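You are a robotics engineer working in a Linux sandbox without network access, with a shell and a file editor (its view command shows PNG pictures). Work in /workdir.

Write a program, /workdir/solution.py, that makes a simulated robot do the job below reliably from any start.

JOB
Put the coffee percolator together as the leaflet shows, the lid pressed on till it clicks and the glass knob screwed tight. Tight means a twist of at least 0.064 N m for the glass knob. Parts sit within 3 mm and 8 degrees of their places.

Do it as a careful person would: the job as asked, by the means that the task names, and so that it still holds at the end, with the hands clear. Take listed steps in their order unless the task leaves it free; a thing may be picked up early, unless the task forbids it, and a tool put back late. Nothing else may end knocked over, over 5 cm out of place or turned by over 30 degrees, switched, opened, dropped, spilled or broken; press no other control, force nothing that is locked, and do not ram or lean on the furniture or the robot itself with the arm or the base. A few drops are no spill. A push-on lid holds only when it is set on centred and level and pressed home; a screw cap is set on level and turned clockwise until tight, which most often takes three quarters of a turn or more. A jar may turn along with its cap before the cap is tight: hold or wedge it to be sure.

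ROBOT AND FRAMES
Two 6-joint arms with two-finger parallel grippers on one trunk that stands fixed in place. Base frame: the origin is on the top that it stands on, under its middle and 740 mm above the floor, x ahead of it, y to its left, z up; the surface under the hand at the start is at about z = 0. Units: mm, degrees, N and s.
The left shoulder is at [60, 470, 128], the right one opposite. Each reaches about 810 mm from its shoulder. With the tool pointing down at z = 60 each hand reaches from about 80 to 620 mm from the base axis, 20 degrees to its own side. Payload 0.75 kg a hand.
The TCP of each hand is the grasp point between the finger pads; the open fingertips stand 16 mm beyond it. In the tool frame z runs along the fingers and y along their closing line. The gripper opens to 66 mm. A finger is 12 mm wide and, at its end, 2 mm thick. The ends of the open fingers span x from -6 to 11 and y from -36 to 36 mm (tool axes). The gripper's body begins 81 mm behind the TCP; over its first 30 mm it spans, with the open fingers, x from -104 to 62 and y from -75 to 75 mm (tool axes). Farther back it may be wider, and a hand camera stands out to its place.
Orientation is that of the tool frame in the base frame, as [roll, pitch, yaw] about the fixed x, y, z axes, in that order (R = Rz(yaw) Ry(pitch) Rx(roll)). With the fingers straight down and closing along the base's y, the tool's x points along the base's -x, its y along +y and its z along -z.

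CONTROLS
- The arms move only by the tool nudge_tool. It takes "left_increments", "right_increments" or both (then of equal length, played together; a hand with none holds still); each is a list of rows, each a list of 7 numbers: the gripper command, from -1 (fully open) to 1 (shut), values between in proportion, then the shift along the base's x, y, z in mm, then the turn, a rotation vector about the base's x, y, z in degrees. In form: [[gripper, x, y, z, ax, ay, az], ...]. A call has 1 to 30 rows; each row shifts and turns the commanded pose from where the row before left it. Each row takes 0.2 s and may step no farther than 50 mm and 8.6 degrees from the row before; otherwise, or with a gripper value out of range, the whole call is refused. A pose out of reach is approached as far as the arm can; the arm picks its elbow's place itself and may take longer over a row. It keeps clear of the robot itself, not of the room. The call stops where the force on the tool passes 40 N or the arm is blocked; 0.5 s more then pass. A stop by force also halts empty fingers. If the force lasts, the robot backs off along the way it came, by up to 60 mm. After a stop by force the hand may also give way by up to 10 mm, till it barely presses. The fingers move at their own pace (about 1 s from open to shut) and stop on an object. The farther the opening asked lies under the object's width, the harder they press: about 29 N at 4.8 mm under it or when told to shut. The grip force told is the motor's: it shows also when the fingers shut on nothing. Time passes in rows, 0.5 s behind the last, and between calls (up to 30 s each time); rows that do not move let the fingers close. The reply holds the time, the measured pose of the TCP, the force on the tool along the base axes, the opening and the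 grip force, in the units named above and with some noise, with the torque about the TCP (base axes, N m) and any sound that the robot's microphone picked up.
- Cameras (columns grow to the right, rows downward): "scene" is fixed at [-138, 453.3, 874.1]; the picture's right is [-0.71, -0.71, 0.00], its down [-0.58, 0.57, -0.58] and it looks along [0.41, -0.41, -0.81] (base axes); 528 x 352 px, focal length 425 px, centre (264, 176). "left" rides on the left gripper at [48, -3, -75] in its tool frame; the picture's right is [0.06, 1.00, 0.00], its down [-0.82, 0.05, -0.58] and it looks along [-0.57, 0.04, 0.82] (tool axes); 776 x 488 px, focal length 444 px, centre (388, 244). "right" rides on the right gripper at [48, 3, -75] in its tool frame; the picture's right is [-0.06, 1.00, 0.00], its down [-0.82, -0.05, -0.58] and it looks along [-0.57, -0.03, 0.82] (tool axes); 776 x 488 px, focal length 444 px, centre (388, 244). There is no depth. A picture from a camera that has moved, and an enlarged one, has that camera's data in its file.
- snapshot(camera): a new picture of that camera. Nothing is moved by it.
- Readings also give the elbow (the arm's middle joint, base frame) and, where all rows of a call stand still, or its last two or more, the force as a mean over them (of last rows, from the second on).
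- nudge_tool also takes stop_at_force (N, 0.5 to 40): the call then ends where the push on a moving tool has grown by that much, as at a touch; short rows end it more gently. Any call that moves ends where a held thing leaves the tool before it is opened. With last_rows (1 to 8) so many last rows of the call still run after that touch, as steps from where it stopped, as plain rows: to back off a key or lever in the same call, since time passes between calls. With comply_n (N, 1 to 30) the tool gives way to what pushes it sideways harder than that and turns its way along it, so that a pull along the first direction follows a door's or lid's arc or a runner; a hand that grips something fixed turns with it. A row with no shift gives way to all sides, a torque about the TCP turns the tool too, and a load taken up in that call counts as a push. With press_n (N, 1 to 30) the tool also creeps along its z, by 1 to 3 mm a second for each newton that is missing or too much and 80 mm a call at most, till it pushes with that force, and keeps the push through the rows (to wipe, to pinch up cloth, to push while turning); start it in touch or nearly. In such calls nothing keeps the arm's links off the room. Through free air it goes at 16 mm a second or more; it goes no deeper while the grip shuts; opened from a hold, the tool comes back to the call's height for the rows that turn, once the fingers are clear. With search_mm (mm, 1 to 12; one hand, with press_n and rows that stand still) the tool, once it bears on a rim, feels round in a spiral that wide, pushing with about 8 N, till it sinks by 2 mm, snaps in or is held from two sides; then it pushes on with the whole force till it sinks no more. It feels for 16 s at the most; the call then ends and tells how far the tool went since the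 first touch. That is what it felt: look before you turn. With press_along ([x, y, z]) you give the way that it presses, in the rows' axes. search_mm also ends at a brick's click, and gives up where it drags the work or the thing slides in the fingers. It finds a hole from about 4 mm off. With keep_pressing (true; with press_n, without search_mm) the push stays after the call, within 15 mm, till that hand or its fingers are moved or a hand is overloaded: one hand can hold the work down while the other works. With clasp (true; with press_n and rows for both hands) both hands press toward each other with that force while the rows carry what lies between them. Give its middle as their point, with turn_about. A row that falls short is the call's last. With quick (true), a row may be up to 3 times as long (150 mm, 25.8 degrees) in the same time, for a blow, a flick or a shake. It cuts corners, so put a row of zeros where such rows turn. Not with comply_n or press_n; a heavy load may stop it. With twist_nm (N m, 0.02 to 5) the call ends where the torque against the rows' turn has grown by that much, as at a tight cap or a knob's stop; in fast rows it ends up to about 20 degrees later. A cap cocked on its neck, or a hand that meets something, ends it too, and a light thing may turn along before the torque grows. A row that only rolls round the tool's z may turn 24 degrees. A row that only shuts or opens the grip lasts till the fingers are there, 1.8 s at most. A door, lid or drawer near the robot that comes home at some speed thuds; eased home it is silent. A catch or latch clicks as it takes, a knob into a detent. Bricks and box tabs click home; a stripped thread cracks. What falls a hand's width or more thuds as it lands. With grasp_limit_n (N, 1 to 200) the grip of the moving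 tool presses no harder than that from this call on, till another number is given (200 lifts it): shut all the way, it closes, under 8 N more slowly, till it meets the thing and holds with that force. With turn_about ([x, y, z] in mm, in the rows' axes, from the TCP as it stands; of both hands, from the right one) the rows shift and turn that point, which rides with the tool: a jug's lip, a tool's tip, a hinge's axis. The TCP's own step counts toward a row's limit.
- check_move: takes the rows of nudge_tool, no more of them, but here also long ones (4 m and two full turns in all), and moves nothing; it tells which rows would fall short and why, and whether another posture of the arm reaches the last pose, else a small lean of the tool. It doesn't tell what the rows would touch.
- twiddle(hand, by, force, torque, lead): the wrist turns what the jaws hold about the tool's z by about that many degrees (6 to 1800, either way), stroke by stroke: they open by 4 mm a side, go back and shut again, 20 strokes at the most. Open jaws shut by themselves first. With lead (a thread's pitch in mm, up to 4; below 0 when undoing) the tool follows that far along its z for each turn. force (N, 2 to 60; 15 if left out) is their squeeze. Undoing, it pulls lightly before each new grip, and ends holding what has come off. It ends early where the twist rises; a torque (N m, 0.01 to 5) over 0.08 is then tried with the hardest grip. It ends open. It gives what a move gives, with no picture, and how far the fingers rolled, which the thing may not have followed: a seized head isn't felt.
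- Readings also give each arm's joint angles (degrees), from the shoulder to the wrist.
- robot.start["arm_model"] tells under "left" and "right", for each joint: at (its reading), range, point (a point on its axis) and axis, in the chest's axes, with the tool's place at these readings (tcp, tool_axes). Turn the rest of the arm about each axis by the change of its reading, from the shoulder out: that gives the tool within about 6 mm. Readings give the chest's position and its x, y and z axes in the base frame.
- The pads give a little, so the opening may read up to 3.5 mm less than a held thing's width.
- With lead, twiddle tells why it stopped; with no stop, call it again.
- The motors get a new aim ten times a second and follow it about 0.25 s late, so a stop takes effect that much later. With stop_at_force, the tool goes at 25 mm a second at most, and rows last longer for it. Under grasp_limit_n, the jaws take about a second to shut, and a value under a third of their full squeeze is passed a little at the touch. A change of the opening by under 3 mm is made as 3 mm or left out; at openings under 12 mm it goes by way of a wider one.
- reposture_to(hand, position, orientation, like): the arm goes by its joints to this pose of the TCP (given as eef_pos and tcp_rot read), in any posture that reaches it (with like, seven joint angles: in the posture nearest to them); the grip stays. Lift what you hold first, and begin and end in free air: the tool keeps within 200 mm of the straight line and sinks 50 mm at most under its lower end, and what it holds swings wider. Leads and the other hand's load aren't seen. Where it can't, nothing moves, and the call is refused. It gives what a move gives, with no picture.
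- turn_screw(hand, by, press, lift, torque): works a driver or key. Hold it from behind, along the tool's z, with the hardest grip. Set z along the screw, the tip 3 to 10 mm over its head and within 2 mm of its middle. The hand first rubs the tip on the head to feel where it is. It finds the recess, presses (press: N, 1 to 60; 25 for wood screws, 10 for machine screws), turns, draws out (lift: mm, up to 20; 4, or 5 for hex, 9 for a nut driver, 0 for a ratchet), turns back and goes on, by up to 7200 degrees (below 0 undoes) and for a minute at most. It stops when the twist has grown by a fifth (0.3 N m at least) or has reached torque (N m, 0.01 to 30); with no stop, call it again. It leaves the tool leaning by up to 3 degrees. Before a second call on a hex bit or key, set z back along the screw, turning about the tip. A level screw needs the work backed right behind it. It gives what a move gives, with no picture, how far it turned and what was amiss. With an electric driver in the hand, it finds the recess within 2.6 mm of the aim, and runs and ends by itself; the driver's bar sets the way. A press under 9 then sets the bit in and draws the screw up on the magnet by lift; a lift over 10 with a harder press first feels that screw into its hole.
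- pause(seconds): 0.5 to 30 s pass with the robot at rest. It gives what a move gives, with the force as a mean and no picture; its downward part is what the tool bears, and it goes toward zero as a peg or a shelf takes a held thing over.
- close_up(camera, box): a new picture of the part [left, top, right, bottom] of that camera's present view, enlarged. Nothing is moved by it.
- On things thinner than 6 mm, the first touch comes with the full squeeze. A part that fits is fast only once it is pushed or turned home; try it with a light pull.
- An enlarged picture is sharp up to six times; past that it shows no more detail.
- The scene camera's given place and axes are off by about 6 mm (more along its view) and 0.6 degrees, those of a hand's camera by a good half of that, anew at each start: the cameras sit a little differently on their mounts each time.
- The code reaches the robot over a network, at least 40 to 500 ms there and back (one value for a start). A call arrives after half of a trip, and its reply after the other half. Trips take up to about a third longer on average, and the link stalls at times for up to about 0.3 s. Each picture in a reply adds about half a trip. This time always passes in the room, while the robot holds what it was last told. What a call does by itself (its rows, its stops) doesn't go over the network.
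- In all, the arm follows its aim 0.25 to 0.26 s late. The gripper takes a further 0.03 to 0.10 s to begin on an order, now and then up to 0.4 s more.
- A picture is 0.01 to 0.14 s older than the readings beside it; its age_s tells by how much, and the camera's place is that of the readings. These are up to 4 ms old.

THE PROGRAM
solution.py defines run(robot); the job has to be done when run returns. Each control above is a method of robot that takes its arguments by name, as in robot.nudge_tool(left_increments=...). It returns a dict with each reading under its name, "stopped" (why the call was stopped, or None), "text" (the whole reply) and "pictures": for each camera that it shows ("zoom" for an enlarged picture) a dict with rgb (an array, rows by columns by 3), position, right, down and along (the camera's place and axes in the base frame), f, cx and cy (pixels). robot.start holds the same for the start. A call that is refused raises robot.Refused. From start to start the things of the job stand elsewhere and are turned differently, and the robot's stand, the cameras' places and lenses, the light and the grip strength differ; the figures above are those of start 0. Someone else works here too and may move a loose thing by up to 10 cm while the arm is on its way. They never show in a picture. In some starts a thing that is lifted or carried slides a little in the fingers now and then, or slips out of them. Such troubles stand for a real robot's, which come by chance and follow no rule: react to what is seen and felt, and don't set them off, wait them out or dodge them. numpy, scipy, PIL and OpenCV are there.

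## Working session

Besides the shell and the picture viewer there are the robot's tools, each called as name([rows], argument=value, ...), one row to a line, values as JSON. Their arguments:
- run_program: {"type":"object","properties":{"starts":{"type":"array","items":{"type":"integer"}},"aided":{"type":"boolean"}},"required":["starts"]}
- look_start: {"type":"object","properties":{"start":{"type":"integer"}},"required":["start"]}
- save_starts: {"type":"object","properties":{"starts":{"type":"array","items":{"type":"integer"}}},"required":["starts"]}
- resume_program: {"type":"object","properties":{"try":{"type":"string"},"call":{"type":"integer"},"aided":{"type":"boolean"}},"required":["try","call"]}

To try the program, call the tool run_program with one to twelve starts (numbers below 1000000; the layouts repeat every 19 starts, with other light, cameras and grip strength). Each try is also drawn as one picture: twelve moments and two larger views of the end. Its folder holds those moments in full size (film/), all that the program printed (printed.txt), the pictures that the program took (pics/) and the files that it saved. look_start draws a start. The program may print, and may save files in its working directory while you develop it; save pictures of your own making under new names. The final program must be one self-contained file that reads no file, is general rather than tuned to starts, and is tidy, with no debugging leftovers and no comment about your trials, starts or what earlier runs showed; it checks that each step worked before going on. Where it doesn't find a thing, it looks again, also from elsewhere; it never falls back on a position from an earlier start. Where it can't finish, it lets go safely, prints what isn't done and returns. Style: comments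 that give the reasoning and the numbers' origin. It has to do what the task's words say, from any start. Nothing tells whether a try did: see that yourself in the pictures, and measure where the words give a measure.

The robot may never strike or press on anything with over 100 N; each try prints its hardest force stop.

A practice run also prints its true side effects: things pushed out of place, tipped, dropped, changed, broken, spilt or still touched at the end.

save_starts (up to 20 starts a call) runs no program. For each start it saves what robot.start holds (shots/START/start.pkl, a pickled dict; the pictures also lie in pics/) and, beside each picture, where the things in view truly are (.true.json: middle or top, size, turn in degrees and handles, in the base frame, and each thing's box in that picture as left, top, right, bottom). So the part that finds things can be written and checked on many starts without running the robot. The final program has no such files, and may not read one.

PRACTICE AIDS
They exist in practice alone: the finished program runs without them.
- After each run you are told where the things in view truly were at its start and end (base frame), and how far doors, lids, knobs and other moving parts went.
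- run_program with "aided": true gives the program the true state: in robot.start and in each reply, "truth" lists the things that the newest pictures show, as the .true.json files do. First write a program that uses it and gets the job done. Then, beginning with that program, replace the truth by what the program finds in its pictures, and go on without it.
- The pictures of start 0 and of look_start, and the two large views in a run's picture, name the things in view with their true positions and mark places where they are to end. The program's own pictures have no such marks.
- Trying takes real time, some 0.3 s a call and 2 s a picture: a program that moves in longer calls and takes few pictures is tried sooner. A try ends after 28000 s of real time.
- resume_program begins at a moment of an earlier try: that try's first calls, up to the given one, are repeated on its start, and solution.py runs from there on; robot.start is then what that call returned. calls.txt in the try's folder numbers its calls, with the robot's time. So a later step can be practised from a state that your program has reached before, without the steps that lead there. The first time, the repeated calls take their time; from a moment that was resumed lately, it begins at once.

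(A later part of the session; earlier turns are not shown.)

```bash
cd /workdir; cat src/c_arm.py
```

```text
# ---------------------------------------------------------------------------
# The arms.
# ---------------------------------------------------------------------------

JOINT_AXES = np.eye(3)[[2, 1, 1, 0, 1, 0]]
TOOL_AT_REST = np.array([[0, 0, 1.0], [0, 1, 0], [-1, 0, 0]])
# The joints' ranges, narrowed so that the elbow stays bent and clear of what stands
# behind the shoulder, and the wrist is never straight.
LOWEST = np.array([-170, -62, 35, -85, 10, -172])
HIGHEST = np.array([170, 66, 175, 85, 122, 172])
SHOULDER, WRIST = [1], [3, 4]
# The joints' usual dead bands in degrees; the first two of the wrist have next to none.
BAND = np.array([0.4, 0.6, 0.4, 0.04, 0.04, 0.3])
# Where parts are held: mid-pad, 6 mm from the fingers' ends (tool frame).
PAD = np.array([2.5, 0, 10.5])

TRAY = 5.0  # height of the trays' floors

Shot = namedtuple("Shot", "raw joints opening")
Fix = namedtuple("Fix", "name joints point axis height weight")


def tool_axes(heading, tilt):
    """The tool pointing down with its camera looking toward the heading, then tilted that way."""
    return turn([0, 0, heading]) @ turn([0, -tilt, 0]) @ np.diag([-1.0, 1, -1])


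def camera_axes(raw):
    return np.array([raw["right"], raw["down"], raw["along"]]).T


class Linkage:
    """An arm's geometry, and what lies between its readings and its true pose."""

    # Zero errors of five joints, sag of four (degrees), turn of the camera on its
    # mount (degrees) and height of the shoulder (mm): how large each may be.
    DOUBT = np.array([2, 2, 2.5, 2.5, 2.5, 1, 1, 1, 1, 0.4, 0.4, 0.4, 2])

    def __init__(self, start, side):
        model = start["arm_model"][side]
        points = np.array(model["point"])
        upper = points[3] - points[1]
        self.shoulder = points[1] + np.round(start["chest position"])
        self.upper, self.fore = np.linalg.norm(upper), np.linalg.norm(points[5] - points[3])
        self.hand = np.linalg.norm(model["tcp"] - points[5])
        # The elbow stands off the upper arm's line by this angle.
        self.crank = 90 - model["at"][1] - np.degrees(np.arcsin(upper[2] / self.upper))
        self.ranges = (np.delete(model["range"], 2, 0) + [2, -2]).T
        self.links = np.zeros((6, 3))
        self.links[1] = turn([0, self.crank, 0]) @ UP * self.upper
        self.links[3, 0], self.links[5, 0] = self.fore, self.hand
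        self.errors = np.zeros(len(self.DOUBT))
        self.origin = np.zeros(3)

    def chain(self, joints):
        """The pose that the readings give for these joints, and what a weight at the TCP asks of each."""
        place, axes, hinges = self.shoulder, np.eye(3), []
        for axis, degrees, link in zip(JOINT_AXES, joints - [0, 0, 90, 0, 0, 0], self.links):
            hinges.append((place, axes @ axis))
            axes = axes @ turn(axis * degrees)
            place = place + axes @ link
        levers = [(place - at)[0] * axis[1] - (place - at)[1] * axis[0] for at, axis in hinges]
        return place, axes @ TOOL_AT_REST, np.array(levers)

    def solve(self, place, axes):
        """The joints for a pose as the readings give it, elbow up; out of reach, it falls short."""
        wrist = place - self.hand * axes[:, 2] - self.shoulder
        # The last 2 mm would take the elbow through the 10 degrees next to straight.
        wrist *= min(1, (self.upper + self.fore - 2) / np.linalg.norm(wrist))
        out, span = flat(wrist), np.linalg.norm(wrist)
        cosine = (self.upper ** 2 + span ** 2 - self.fore ** 2) / (2 * self.upper * span)
        lift = np.arctan2(wrist[2], out) + np.arccos(np.clip(cosine, -1, 1))
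        slope = bearing([out - self.upper * np.cos(lift), wrist[2] - self.upper * np.sin(lift)])
        forearm = turn([0, 0, bearing(wrist)]) @ turn([0, -slope, 0])
        rest = Rotation.from_matrix(forearm.T @ axes @ TOOL_AT_REST.T).as_euler("XYX", degrees=True)
        shoulder = 90 - self.crank - np.degrees(lift)
        return np.array([bearing(wrist), shoulder, 90 - shoulder - slope, *rest])

    def bend(self, joints):
        """What each joint truly has beyond its reading; sag goes with the lever, per 400 mm."""
        return np.r_[0, self.errors[:5]] + np.r_[0, self.errors[5:9], 0] * self.chain(joints)[2] / 400

    def pose(self, joints):
        place, axes, _ = self.chain(joints + self.bend(joints))
        return place + self.origin + self.errors[12] * UP, axes

    def joints(self, place, axes):
        true = self.solve(place - self.origin - self.errors[12] * UP, axes)
        return true - self.bend(true - self.bend(true))

    def room(self, place, axes):
        """Degrees left to the nearest joint limit; below 0 the pose can't be had."""
        joints = self.joints(place, axes)
        return min((joints - LOWEST).min(), (HIGHEST - joints).min())

    def outward(self, point):
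        return bearing(point - self.shoulder)


class Arm:
    """Moves, grip and camera of one arm, in true coordinates as far as they are known."""

    def __init__(self, robot, side, sounds):
        self.robot, self.side, self.sounds = robot, side, sounds
        self.sign = 1 if side == "left" else -1
        self.linkage = Linkage(robot.start, side)
        # Bare table to work on a part that has fallen: ahead of the arm's base, outside the trays.
        self.yard = self.linkage.shoulder * LEVEL + [285, -20 * self.sign, 0]
        self.read(robot.start)
        self.lens = robot.start["pictures"][side]
        place, axes, _ = self.linkage.chain(self.joints)
        self.mount = axes.T @ (self.lens["position"] - place), axes.T @ camera_axes(self.lens)
        self.mount_shift, self.seen = np.zeros(3), []
        # held: a gripped part's foot and axis in the tool frame; taken: the tool's axes then.
        self.grip, self.held, self.taken = -1.0, None, None
        self.stops = 0
        # A soft joint with friction comes to rest at its aim plus a bias, short of that by
        # a dead band.  Both are learnt move by move (degrees; one Kalman filter a joint).
        self.aim, self.bias, self.aim_known = self.joints, np.zeros(6), True
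        self.band = BAND.copy()
        self.spread = np.array([np.diag([1, (band / 3) ** 2]) for band in self.band])

    def read(self, reply):
        self.reply, self.rested = reply, False
        axes = Rotation.from_euler("xyz", reply[self.side + "_tcp_rot"], degrees=True).as_matrix()
        self.joints = self.linkage.solve(np.array(reply[self.side + "_eef_pos"]), axes)
        self.opening = reply[self.side + "_gripper_width"]
        self.sounds += re.findall("snap|click|pop|crack", "".join(re.findall("heard.*", reply["text"])))

    @property
    def axes(self):
        return self.linkage.pose(self.joints)[1]

    def where(self, point=PAD):
        """Where a point of the tool frame is."""
        place, axes = self.linkage.pose(self.joints)
        return place + axes @ point

    # -- moving

    def send(self, rows, **options):
        rows = [[float(self.grip), *map(float, row)] for row in rows]
        self.read(self.robot.nudge_tool(**{self.side + "_increments": rows}, **options))
        return self.reply["stopped"]

    def forget_aim(self):
        """After a stop or a press the robot's aim is somewhere near where the arm is."""
        self.aim, self.aim_known = self.joints - self.bias, False

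    def follow(self, path, idle=(), **options):
        """Go through the joint positions, leading each joint by its dead band.

        Idle joints are aimed at the middle of theirs, where they stick best."""
        start = before = self.joints
        lead = np.clip(self.aim + self.bias - start, -self.band, self.band)
        lead[list(idle)] = 0
        place, axes, _ = self.linkage.chain(self.aim)
        rows = []
        for joints in np.clip(path, *self.linkage.ranges):
            lead = np.clip(lead + 30 * (joints - before), -self.band, self.band)
            before, self.aim = joints, joints - self.bias + lead
            new_place, new_axes, _ = self.linkage.chain(self.aim)
            row = np.r_[new_place - place, turn_of(new_axes @ axes.T)]
            pieces = 1 + int(max(np.linalg.norm(row[:3]) / 49, np.linalg.norm(row[3:]) / 8.5))
            rows += [row / pieces] * pieces
            place, axes = new_place, new_axes
        for first in range(0, len(rows), 30):
            if self.send(rows[first:first + 30], **options):
                self.forget_aim()
                self.stops += "left the tool" not in self.reply["stopped"]
                raise Trouble(f"the {self.side} arm was stopped: {self.reply['stopped']}")
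        if "out of reach" in self.reply["text"]:
            self.forget_aim()
        elif self.aim_known and np.abs(self.joints - before).max() < 8:
            self.learn(self.joints - start, lead / self.band)
        else:
            # After a touch, or a miss that no friction explains, the arm shows where its aim is.
            self.aim, self.aim_known = self.joints - self.bias + lead, True

    def learn(self, moved, leads):
        far = np.abs(moved).max()
        for j, lead in enumerate(leads):
            if lead == 0 and abs(moved[j]) > 0.2:
                lead = np.sign(moved[j])  # An idle joint that slid has stopped at its band's edge.
            # The bias is mostly sag, which changes as the arm travels.
            self.spread[j] += np.diag([(0.01 * far) ** 2 + 0.03 ** 2, (0.003 * far * self.band[j]) ** 2])
            surprise = self.joints[j] - self.aim[j] - self.bias[j] + lead * self.band[j]
            # Only a joint that slid, or one that stuck although it was led, tells anything.
            if (abs(moved[j]) > 0.05 or abs(surprise) > 0.25 if j in WRIST else
                    abs(lead) > 0.99 and (moved[j] * lead > 0.12 or surprise * lead < 0)):
                row = np.array([1, -lead])
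                # Each move ends some 0.17 degrees off by chance; that is averaged, not chased.
                gain = self.spread[j] @ row / (row @ self.spread[j] @ row + 0.17 ** 2)
                self.bias[j] = np.clip(self.bias[j] + gain[0] * surprise, -7, 7)
                self.band[j] = np.clip(self.band[j] + gain[1] * surprise, BAND[j] / 2, BAND[j] * 2)
                self.spread[j] -= np.outer(gain, row @ self.spread[j])

    def go(self, goal, axes=None, point=PAD, pace=25.0, **options):
        """Bring a point of the tool to the goal, at up to "pace" mm a row.

        The way is an arc about the shoulder.  The tool turns the way round that the wrist allows:
        about its own axis, or about the vertical if it holds something, which so stays upright."""
        axes = self.axes if axes is None else axes
        ends, leans, laden = [], [], self.held is not None
        for place, frame in ((self.where(point), self.axes), (goal, axes)):
            heading, outward = bearing(frame[:, 1]) - 90, self.linkage.outward(place)
            roll = self.linkage.joints(place - frame @ point, frame)[5]
            aside = wrap(heading - outward + roll) - roll
            ends.append([flat(place - self.linkage.shoulder), outward, place[2], aside])
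            leans.append(turn([0, 0, -outward - aside * laden]) @ frame @ turn([0, 0, aside * (not laden)]))

        def pose_at(share):
            out, outward, height, aside = np.add(ends[0], share * np.subtract(ends[1], ends[0]))
            lean = turn(share * turn_of(leans[1] @ leans[0].T)) @ leans[0]
            frame = turn([0, 0, outward + aside * laden]) @ lean @ turn([0, 0, -aside * (not laden)])
            place = self.linkage.shoulder * LEVEL + turn([0, 0, outward]) @ [out, 0, height]
            frame = self.leaning(place, frame, point, elbow=27)
            return place - frame @ point, frame

        # Rows are eased in and out, which makes the middle ones half as long again.
        poses = [pose_at(share) for share in np.linspace(0, 1, 9)]
        rows = 1 + int(12 * max(max(np.linalg.norm(a[0] - b[0]) / pace,
                                    np.linalg.norm(turn_of(a[1] @ b[1].T)) / 6)
                                for a, b in zip(poses, poses[1:])))
        legs = 1 + rows // 30
        shares = np.linspace(0, 1, rows // legs + 2)[1:]
        for leg in range(legs):
            self.follow([self.linkage.joints(*pose_at((leg + s * s * (3 - 2 * s)) / legs)) for s in shares],
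                        **options)

    def wheel(self, goal, axes):
        """Go straight to the goal with a large turn of the tool, made the way that its joints would."""
        first, start, end = self.where(), self.joints, self.linkage.joints(goal - axes @ PAD, axes)
        shares = np.linspace(0, 1, 6 + int(np.abs(end - start).max() / 3))[1:]
        frames = [(s, self.linkage.pose(start + s * (end - start))[1]) for s in shares ** 2 * (3 - 2 * shares)]
        self.follow([self.linkage.joints(first + s * (goal - first) - frame @ PAD, frame) for s, frame in frames])

    def leaning(self, goal, axes, point=PAD, elbow=LOWEST[2]):
        """These axes, leant away from the shoulder by as little as brings the goal within reach."""
        hinge = turn([0, 0, self.linkage.outward(goal)]) @ [0, -1, 0]
        for degrees in range(36):
            leant = turn(degrees * hinge) @ axes
            joints = self.linkage.joints(goal - leant @ point, leant)
            if joints[2] >= elbow and joints[4] <= HIGHEST[4]:
                break
        return leant

    def rise(self, height, **options):
        """Go straight up by that much, or as far toward it as the arm reaches."""
        place, axes = self.linkage.pose(self.joints)
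        while height > 0 and self.linkage.room(place + height * UP, axes) < -3:
            height -= 5
        if height > 0:
            self.go(self.where() + height * UP, **options)

    def edge(self, goal, point, joints, rows=1, **options):
        """Bring a point of the tool to the goal by these joints alone, the others left stuck."""
        def place(change):
            tried = self.joints.copy()
            tried[joints] += change
            tcp, axes = self.linkage.pose(tried)
            return tcp + axes @ point

        # Two joints can only set it level-wise.
        counts = LEVEL if len(joints) == 2 else 1
        change = np.zeros(6)
        change[joints] = least_squares(lambda c: (place(c) - goal) * counts, np.zeros(len(joints))).x
        self.follow([self.joints + change * (k + 1) / rows for k in range(rows)],
                    set(range(6)) - set(joints), **options)

    def settle(self, goal, axes, point=PAD, within=0.8, height_within=1.5):
        """Creep up on a pose.  The wrist has far less friction, so it does the last millimetres."""
        for _ in range(6):
            miss = goal - self.where(point)
            if flat(miss) > 3.5 or abs(miss[2]) > 12 or np.linalg.norm(turn_of(axes @ self.axes.T)) > 1.5:
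                self.go(goal, axes, point, pace=10)
            elif abs(miss[2]) > height_within:
                self.edge(goal, point, SHOULDER + WRIST, 2)
            elif flat(miss) > within:
                self.edge(goal, point, WRIST)
            else:
                break

    def press(self, force, roll=0.0):
        """Push down, rolling the tool clockwise; returns the twist that is read against that.

        The tool gives way sideways: soft joints would else turn the push into a shove."""
        count = max(2, int(roll / 6)) if roll else 7
        row = [0, 0, 0, *self.linkage.chain(self.joints)[1][:, 2] * roll / count]
        self.send([row] * count, press_n=force, press_along=[0, 0, -1], comply_n=2,
                  **({"twist_nm": 0.3} if roll else {}))
        self.forget_aim()
        return self.reply[self.side + "_torque"][2]

    def open(self, width):
        self.grip, self.held = max(1 - width / 33, -1), None
        self.send([[0] * 6])

    def shut(self):
        self.grip = 1
        self.send([[0] * 6])

    # -- looking

    def camera(self, joints):
        """The camera's true place and axes; its mount turns about the pads, which fix its place."""
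        place, axes = self.linkage.pose(joints)
        twist = turn(self.linkage.errors[9:12])
        return place + axes @ (PAD + twist @ (self.mount[0] + self.mount_shift - PAD)), axes @ twist @ self.mount[1]

    def shoot(self, centre=None, radius=None):
        """A new picture, enlarged to a ball about the centre if one is given."""
        size = np.array([776, 488])
        if not self.rested:
            # The joints creep on for a moment after a move.
            self.read(self.robot.pause(seconds=0.6))
            self.rested = True
        if centre is None:
            raw = self.robot.snapshot(camera=self.side)["pictures"][self.side]
        else:
            whole = Picture(self.lens, *self.camera(self.joints))
            half = size / 2 * np.clip(radius * whole.scale(centre) / (size[1] / 2), 1 / 6, 1)
            middle = np.clip(whole.project(centre), half, size - half)
            box = [float(v) for v in (*(middle - half), *(middle + half))]
            raw = self.robot.close_up(camera=self.side, box=box)["pictures"]["zoom"]
        return Shot(raw, self.joints, self.opening)

    def view(self, shot):
        picture = Picture(shot.raw, *self.camera(shot.joints))
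        self.mask(picture, shot.joints, shot.opening)
        return picture

    def mask(self, picture, joints, opening):
        place, axes = self.linkage.pose(joints)
        for corners in on_fingers(FINGER, opening) + on_fingers(FINGER_MOUNT, opening):
            picture.hide(place + corners @ axes.T)

    def look(self, centre=None, radius=None):
        return self.view(self.shoot(centre, radius))

    def find_fingers(self, shots):
        """Correct the camera's place on its mount, which is some mm off, by where the fingers show."""
        found = sorted((finger_shift(Picture(shot.raw, *self.mount), shot.opening) for shot in shots),
                       key=lambda result: -result[1])
        self.mount_shift = -np.median([shift for shift, _ in found[:3]], axis=0)

    def remember(self, name, shot, sighting):
        """Keep a sighting of a part at rest, in the camera's own frame, to calibrate on."""
        place, axes = self.camera(shot.joints)
        ring_height = SHAPES[name][0].z
        self.seen.append(Fix(name, shot.joints, axes.T @ (sighting.foot + ring_height * sighting.axis - place),
                             axes.T @ sighting.axis, ring_height + (0 if name == "pot" else TRAY),
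                             sighting.match * sighting.seen ** 2))

    def calibrate(self):
        """Find the linkage's errors: a part stands upright, at a known height, and in one place."""
        def misses(errors, fixes):
            self.linkage.errors = errors
            rows = []
            for fix in fixes:
                place, axes = self.camera(fix.joints)
                rows.append([*(place + axes @ fix.point - fix.height * UP), *np.degrees(axes @ fix.axis)[:2] / 0.6])
            rows, names = np.array(rows), np.array([fix.name for fix in fixes])
            weights = np.array([fix.weight for fix in fixes])
            for name in set(names):
                rows[names == name, :2] -= np.average(rows[names == name, :2], 0, weights[names == name])
            return rows * weights[:, None]

        def solve(fixes):
            return least_squares(lambda e: np.r_[misses(e, fixes).ravel(), e / self.linkage.DOUBT],
                                 self.linkage.errors, loss="soft_l1", max_nfev=30).x

        # The worst sighting is left out while it misses by over 4 mm: a mistake, or a thing moved.
        fixes = list(self.seen)
        while True:
            if len(fixes) < 3:
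                raise Trouble(f"the {self.side} camera sees too few parts")
            sizes = np.linalg.norm(misses(solve(fixes), fixes), axis=1)
            if sizes.max() < 4:
                return sizes
            del fixes[sizes.argmax()]
```

```bash
cd /workdir; sed -n 1,360p src/d_job.py
```

```text
# ---------------------------------------------------------------------------
# The job.
# ---------------------------------------------------------------------------

RIM = 135.0  # height of the pot
TIP = 140.0  # height of the stem's tip once it stands in the pot
ALOFT = 220 * UP  # where the hand can lean any way, and a held stem still clears the table

# radius, height: the part's size.  hold, width: how high over its foot it is gripped,
# and how wide it is there.  tilt: the tool's, leaning away from the shoulder for reach
# with the camera on the upper side, from where it looks down on the part.
# entry: the height of its foot at which it meets what it goes on or into.
# release: the height at which it is let go; the fingers fit 30 mm into the pot, and
# what is threaded on the stem slides the rest.  seat: the height at which it ends.
Part = namedtuple("Part", "radius height hold width tilt entry release seat")
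PARTS = {
    "stem": Part(25, 135, 116, 8, -20, 10, 5.5, 5),
    "spring": Part(7.5, 16, 10, 15, None, TIP, 102, 55),
    "basket": Part(44, 42, 33, 14, None, TIP, 78, 71),
    "filter": Part(38.5, 16, 11, 22, -24, 112, 101, 74),
    "spreader": Part(47, 19, 15.3, 18, None, TIP, 112, 109.5),
    "lid": Part(58, 32, 25, 36, -16, RIM, 129, 127.5),
    "knob": Part(18, 32, 18.5, 32, 0, 159, 157, 153.3),
}
PITCH = 3.0  # of the knob's thread
WOUND = 160  # the camera's turn from looking outward at which the wrist can roll furthest clockwise
LARGE = ["pot", "lid", "spreader", "basket", "filter"]
SURE = 1.2  # a vote (the matches cubed, summed) that takes two good pictures at least
RADIUS = {"pot": 55, **{name: part.radius for name, part in PARTS.items()}}

# Survey poses of the left arm (mirrored for the right): x, y, how far the camera is turned
# from looking outward, tilt.  They cover its half of the table and work every wrist joint.
SURVEY = [(115, 235, 75, -12), (230, 260, 55, -15), (240, 200, 160, -20), (50, 320, 15, -15),
          (210, 320, -50, -15), (200, 200, -135, -25), (170, 100, -5, -10), (270, 100, -20, -10)]
# Views of the pot's mouth: degrees off the vertical toward the shoulder, distance, the tool's
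# tilt, and the camera's turns to choose from.  The second is from above, the last from afar.
SIDEWAYS, ABOVE, AFAR = (35, 210, 0, [-15, 15]), (12, 180, -33, [-165, 165]), (55, 300, 18, [0])

# The outside of the gripper's body, as the task gives it, and of the wrist behind it.
BODY = np.array([[x, y, z] for x in (-104, -50, 0, 62) for y in (-75, 0, 75) for z in (-81, -111)]
                + [[x, y, -200] for x in (-45, 45) for y in (-45, 45)])


def ring(centre, radius, axis=UP):
    u, v = across(axis, np.array([1.0, 0, 0]))
    around = np.linspace(0, 2 * np.pi, 24, endpoint=False)[:, None]
    return centre + radius * (np.cos(around) * u + np.sin(around) * v)


def pad_for(name):
    """The knob has to sit on the axis that the wrist rolls about."""
    return PAD * [name != "knob", 1, 1]


def opening_for(name):
    return PARTS[name].width + (14 if name == "spring" else 26)


def good(sighting, match=0.6):
    return sighting.match >= match and sighting.seen >= 0.15


def upright(name, sighting):
    """The sighting stood on end about its main circle, which is what is measured best."""
    return sighting._replace(foot=sighting.foot + SHAPES[name][0].z * (sighting.axis - UP), axis=UP)


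class Job:
    def __init__(self, robot):
        self.robot = robot
        self.sounds = []
        self.arms = [Arm(robot, side, self.sounds) for side in ("left", "right")]
        self.lying = {}          # where the parts stand that are not in yet
        self.pot = None          # the middle of the pot's foot
        self.front = None        # how far ahead the farthest part stood
        self.homes = {}          # where parts were last taken from
        self.missed = []         # places where a close look didn't find the part in hand
        self.at_first = {}       # each arm's survey pictures
        self.tip = np.zeros(3)   # the stem's tip off the pot's axis
        self.on_pot = set()      # the parts that have been put in or on
        self.drag = [0.1]        # the twists read while the knob turned
        self.tight = False

    def other(self, arm):
        return self.arms[arm is self.arms[0]]

    # -- finding things

    def take_station(self, arm, station):
        x, y, aside, tilt = station
        place = np.array([x, y * arm.sign, 240.0])
        arm.go(place, tool_axes(arm.linkage.outward(place) + aside * arm.sign, tilt), pace=35)

    def tour(self, arm):
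        shots = []
        for station in SURVEY:
            self.take_station(arm, station)
            shots.append(arm.shoot())
        return shots

    @staticmethod
    def sweep(picture, name, heights, count, lean):
        """Search the stretch of table that a picture shows."""
        along = picture.axes[:, 2]
        middle = picture.position + along * (heights[0] + SHAPES[name][0].z - picture.position[2]) / along[2]
        return search(picture, name, middle * LEVEL, 220, heights, count, lean)

    def learn_arm(self, arm, shots):
        """Calibrate the arm on the large parts; until then they seem up to 25 mm and 6 degrees off."""
        arm.find_fingers(shots)
        for shot in shots:
            picture, kept = arm.view(shot), {}
            found = [(name, sighting) for name in LARGE
                     for sighting in self.sweep(picture, name, range(-20, 31, 10), 2, 5)]
            for name, sighting in sorted(found, key=lambda pair: -pair[1].match):
                # One thing in the picture is one part: the one that it matches best.
                ray = unit(sighting.foot + SHAPES[name][0].z * sighting.axis - picture.position)
                if good(sighting, 0.72) and name not in kept and all(angle(ray, r) > 6 for r in kept.values()):
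                    kept[name] = ray
                    arm.remember(name, shot, sighting)
        arm.calibrate()
        pots = self.votes("pot", [(arm, shots)], range(-15, 16, 10), 3)
        if not pots:
            raise Trouble("the pot is not to be seen")
        # It is at the pot that the arm has to be most exact.
        for view in (ABOVE, SIDEWAYS, AFAR):
            self.watch(arm, pots[0].foot * LEVEL + RIM * UP, view)
            shots.append(arm.shoot(pots[0].foot * LEVEL + RIM * UP, 85))
            for sighting in search(arm.view(shots[-1]), "pot", pots[0].foot * LEVEL, 30, range(-15, 16, 6), 2, 3)[:1]:
                if good(sighting):
                    arm.remember("pot", shots[-1], sighting)
        arm.calibrate()
        self.take_station(arm, SURVEY[0])
        return self.votes("pot", [(arm, shots[-3:])], [0])[0].foot

    def votes(self, name, tours, heights, lean=0.5):
        """The places where a part shows, the one that most pictures agree on first."""
        taken = {key: s.foot for key, s in self.lying.items() if key not in self.on_pot}
        taken = {"pot": self.pot, **taken} if heights == [TRAY] else {}
        found = [upright(name, s) for arm, shots in tours for shot in shots
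                 for s in self.sweep(arm.view(shot), name, heights, 2 if name in LARGE else 5, lean)]
        found = [s for s in found if good(s, 0.5) and min(heights) - 7 < s.foot[2] < max(heights) + 7
                 and all(key == name or flat(s.foot - foot) > RADIUS[key] for key, foot in taken.items())]
        places = []
        while found:
            groups = [[t for t in found if flat(t.foot - s.foot) < 8] for s in found]
            group = max(groups, key=lambda members: sum(t.match ** 3 for t in members))
            places.append(Sighting(np.median([t.foot for t in group], axis=0), UP,
                                   sum(t.match ** 3 for t in group), len(group)))
            found = [s for s in found if flat(s.foot - places[-1].foot) > 15]
        return places

    def survey(self):
        self.take_station(self.arms[1], SURVEY[0])
        tours, pots = [], []
        for arm in self.arms:
            shots = self.tour(arm)
            tours.append((arm, list(shots)))
            self.at_first[arm.side] = list(shots)
            pots.append(self.learn_arm(arm, shots))
        # Both arms are to mean the same place by the same numbers, at least near the pot.
        self.pot = (pots[0] + pots[1]) / 2 * LEVEL
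        for arm, pot in zip(self.arms, pots):
            arm.linkage.origin += (self.pot - pot) * LEVEL
        self.front = self.pot[0]
        for name in sorted(PARTS, key=lambda key: -RADIUS[key]):
            place = self.find(name, tours)
            if place.match > 0:
                self.lying[name] = place
            if place.match > SURE:
                self.front = max(self.front, place.foot[0])

    def misses(self, place):
        return sum(flat(place - missed) < 10 for missed in self.missed)

    def find(self, name, tours):
        """Where a part most likely stands, with a match of 0 if it doesn't show.

        A place counts less for each miss there, and a faint one not at all if it may be on the leaflet."""
        places = [s._replace(match=s.match * 0.3 ** self.misses(s.foot))
                  for s in self.votes(name, tours, [TRAY]) if s.match > SURE or s.foot[0] < self.front + 40]
        return max(places, key=lambda s: s.match, default=Sighting(None, UP, 0, 0))

    def outside(self):
        """The shape that the pot shows from above, and the height of that shape's foot."""
        return ("lid", PARTS["lid"].seat) if "lid" in self.on_pot else ("pot", 0.0)

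    def look_round(self, arm):
        """New pictures of the arm's half of the table; the pot's place is brought up to date."""
        shots = [arm.shoot()] + self.tour(arm)
        self.watch(arm, self.pot + RIM * UP, AFAR)
        shots.append(arm.shoot())
        self.take_station(arm, SURVEY[0])
        shape, height = self.outside()
        pots = [s for s in self.votes(shape, [(arm, shots)], [height]) if s.match > SURE / 2]
        if pots:
            self.pot = pots[0].foot * LEVEL
        return shots

    def look_closely(self, arm, name, spot):
        """Enlarged pictures of a spot from 280 mm, from up to three sides."""
        shots = []
        for aside in (-100, 0, 100):
            axes = tool_axes(arm.linkage.outward(spot) + aside, -15)
            goal = spot + axes @ (PAD - arm.mount[0] - 280 * arm.mount[1][:, 2])
            axes = arm.leaning(goal, axes)
            if self.worth(arm, axes, [goal], PAD, 66, name) > -20:
                arm.go(goal, axes)
                shots.append(arm.shoot(spot, 50 + PARTS[name].height / 3))
        return shots

    def refind(self, arm, name):
        """A part is not where it was: look with this camera, then the other, then whether it has fallen."""
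        tours = []
        for each in (arm, self.other(arm)):
            tours.append((each, self.look_round(each)))
            place = self.find(name, tours)
            if place.match > SURE:
                break
        else:
            if name in FALLS and name in self.homes:
                place = self.find(name, tours + [(arm, self.rescue(arm, name, tours[0][1]))])
        if place.match == 0:
            raise Trouble(f"the {name} is not to be found")
        self.lying[name] = place._replace(foot=place.foot * LEVEL) if flat(place.foot - arm.yard) < 20 else place

    # -- choosing poses

    def clearance(self, arm, place, axes, opening, but=None):
        """The least gap between the hand at this pose and what stands about, in mm."""
        fingers = np.concatenate(on_fingers(FINGER[:5], opening) + on_fingers(FINGER[:2], 0))
        points = place + np.r_[BODY, fingers] @ axes.T
        # Each as an upright cylinder: the arm's base, the camera's pole, the parts.
        things = [(arm.linkage.shoulder, 75, 190), (arm.linkage.shoulder, 130, 70), (np.zeros(3), 45, 400)]
        things += [(thing.foot, RADIUS[name], thing.foot[2] + PARTS[name].height)
                   for name, thing in self.lying.items() if name != but and name not in self.on_pot]
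        # Handle and spout reach 101 mm from the pot's axis, whichever way they point.
        things += [(self.pot, 101, RIM), (self.pot, 58, 160)]
        gaps = [np.maximum(np.hypot(*(points - centre)[:, :2].T) - radius, points[:, 2] - top).min()
                for centre, radius, top in things]
        # The leaflet stands at least 70 mm behind the parts, within 360 mm of the middle, and leans
        # back by one in two.  Beyond the table's ends there may be taller furniture.
        x, y, z = points.T
        return min(*gaps, np.maximum(self.front + 70 + 0.5 * z - x, np.abs(y) - 360).min(), 570 - np.abs(y).max())

    def worth(self, arm, axes, places, point, opening, but):
        """How well the tool, so turned, reaches all the places and keeps clear; below -500 not at all."""
        tcps = [place - axes @ point for place in places]
        # The trays' rims stand under 15 mm high.
        room = min(*(arm.linkage.room(tcp, axes) for tcp in tcps), (tcps[0] + BODY @ axes.T)[:, 2].min() - 15)
        gap = min(self.clearance(arm, tcp, axes, opening, but) for tcp in tcps)
        return (min(gap, 30) + 0.5 * min(room, 12) + (room < 0 or gap < -60) * (10 * min(room, 0) - 1000)
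                - 0.05 * abs(arm.linkage.joints(tcps[0], axes)[3]))

    @staticmethod
    def watch(arm, target, view):
        slant, distance, tilt, asides = view
        outward = arm.linkage.outward(target)
        eye = target + turn([0, 0, outward]) @ turn([0, -slant, 0]) @ UP * distance
        axes = tool_axes(outward + min(asides, key=lambda aside: abs(aside + arm.joints[5])), tilt)
        goal = eye + axes @ (PAD - arm.mount[0])
        arm.go(goal, arm.leaning(goal, axes))

    # -- single steps

    def sight(self, arm, name, guess, reach, rise=2.0, lean=0.5, match=0.55):
        """Measure a part in an enlarged picture; None if it is not within reach of the guess."""
        part = PARTS[name]
        picture = arm.look(guess.foot + part.height / 2 * guess.axis,
                           max(part.radius, 0.35 * part.height) + reach + 4)
        if name == "spring":
            rise, lean = 0.1, 0.1
        found = [fit(picture, SHAPES[name], guess.foot, guess.axis, min(4.0, 0.3 * part.radius), lean, rise)]
        found += search(picture, name, guess.foot, reach, [0], 2, lean, guess.axis)
        best = max(found, key=lambda s: s.match * min(s.seen, 0.3))
        return best if good(best, match) else None

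    def sight_pot(self, arm):
        """Look at the pot from above and bring its place and that of the stem's tip up to date.

        Returns the middle of its foot as this camera has it from there."""
        shape, height = self.outside()
        for radius, half in ((68, 10), (200, 130), (68, 10), (200, 130), (68, 10)):
            if half == 10:
                self.watch(arm, self.pot + (RIM + height / 5) * UP, ABOVE)
            picture = arm.look(self.pot + RIM * UP, radius)
            found = search(picture, shape, self.pot + height * UP, half, [-3, 3], 2, 1.0)
            if found and good(found[0], 0.55):
                foot = upright(shape, found[0]).foot - height * UP
                self.pot = foot * LEVEL
                if half == 10:
                    tip = self.sight_tip(picture, foot + TIP * UP, 8)
                    if tip is not None and "knob" not in self.on_pot:
                        self.tip = (tip - foot) * LEVEL
                    self.note("pot", foot, "tip", None if tip is None else tip - foot)
                    return foot
            elif half > 10:
                self.look_round(arm)
        raise Trouble("the pot is not to be seen")

    def measure(self, arm, name, thing, reach):
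        """Measure a part that is about to be taken."""
        seen = self.sight(arm, name, thing, reach, 3.0, 5.0 if name == "knob" else 0.7)
        if seen is None:
            self.missed.append(thing.foot)
            raise Trouble(f"the {name} is not where it was")
        return seen

    @staticmethod
    def shut_on(arm, name, goal, pad, within):
        """Shut the fingers if the pad has got to the goal, and check that they have the part."""
        miss = np.linalg.norm(goal - arm.where(pad))
        Job.note(None, "shut", name, goal - arm.where(pad))
        if miss > within:
            raise Trouble(f"the hand stays {miss:.0f} mm off the {name}")
        arm.shut()
        # The pads give, so the opening reads up to 3.5 mm under the part's width.
        if not -4.5 < arm.opening - PARTS[name].width < 3:
            raise Trouble(f"the grip on the {name} is {arm.opening} mm wide")

    def grasp(self, arm, name, thing, axes):
        """Come down on a part in two stages, measuring it at each, and shut the fingers on it."""
        part, pad = PARTS[name], pad_for(name)
        above = thing.foot + part.hold * thing.axis + (part.height - part.hold + 25) * UP
        arm.go(above, arm.leaning(above, axes, pad), pad, pace=12)
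        thing = self.measure(arm, name, thing, 6)
        arm.open(opening_for(name))
        arm.go(thing.foot + part.hold * thing.axis, axes, pad, pace=12)
        arm.settle(thing.foot + part.hold * thing.axis, axes, pad, 1.5)
        thing = self.measure(arm, name, thing, 4)
        arm.settle(thing.foot + part.hold * thing.axis, axes, pad, 0.9, 0.9)
        place, axes = arm.linkage.pose(arm.joints)
        self.shut_on(arm, name, thing.foot + part.hold * thing.axis, pad, 3.5)
        arm.held, arm.taken = ((axes.T @ (thing.foot - place)) * [1, 0, 1], axes.T @ thing.axis), axes
        return thing

    def pick(self, arm, name, tried):
        """Take a part off the table, with the hand turned otherwise than in the tries before."""
        part, thing, pad = PARTS[name], self.lying[name], pad_for(name)
        high = max(160 - part.hold, 65) * UP
        eye = arm.mount[0] + arm.mount_shift - PAD
        tilt = -bearing([-eye[2], eye[0]]) if part.tilt is None else part.tilt

        def hover_over(thing):
            grip = thing.foot + part.hold * thing.axis
            options = [turn(swing(UP, thing.axis)) @ tool_axes(arm.linkage.outward(grip) + aside, tilt)
                       for aside in range(-165, 166, 15)]
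            worths = [self.worth(arm, axes, [grip, grip + high], pad, opening_for(name), name)
                      - 15 * any(abs(axes[:, 1] @ old[:, 1]) > 0.8 for old in tried)
                      + 5 * (axes[:, 1] @ arm.axes[:, 1] > 0.99) for axes in options]
            if max(worths) < -500:
                raise Trouble(f"the {name} is out of reach")
            self.note("heading", np.argmax(worths) * 15 - 165, max(worths))
            arm.go(grip + high, options[np.argmax(worths)], pad)
            return options[np.argmax(worths)]

        arm.open(66)
        hover_over(thing)
```

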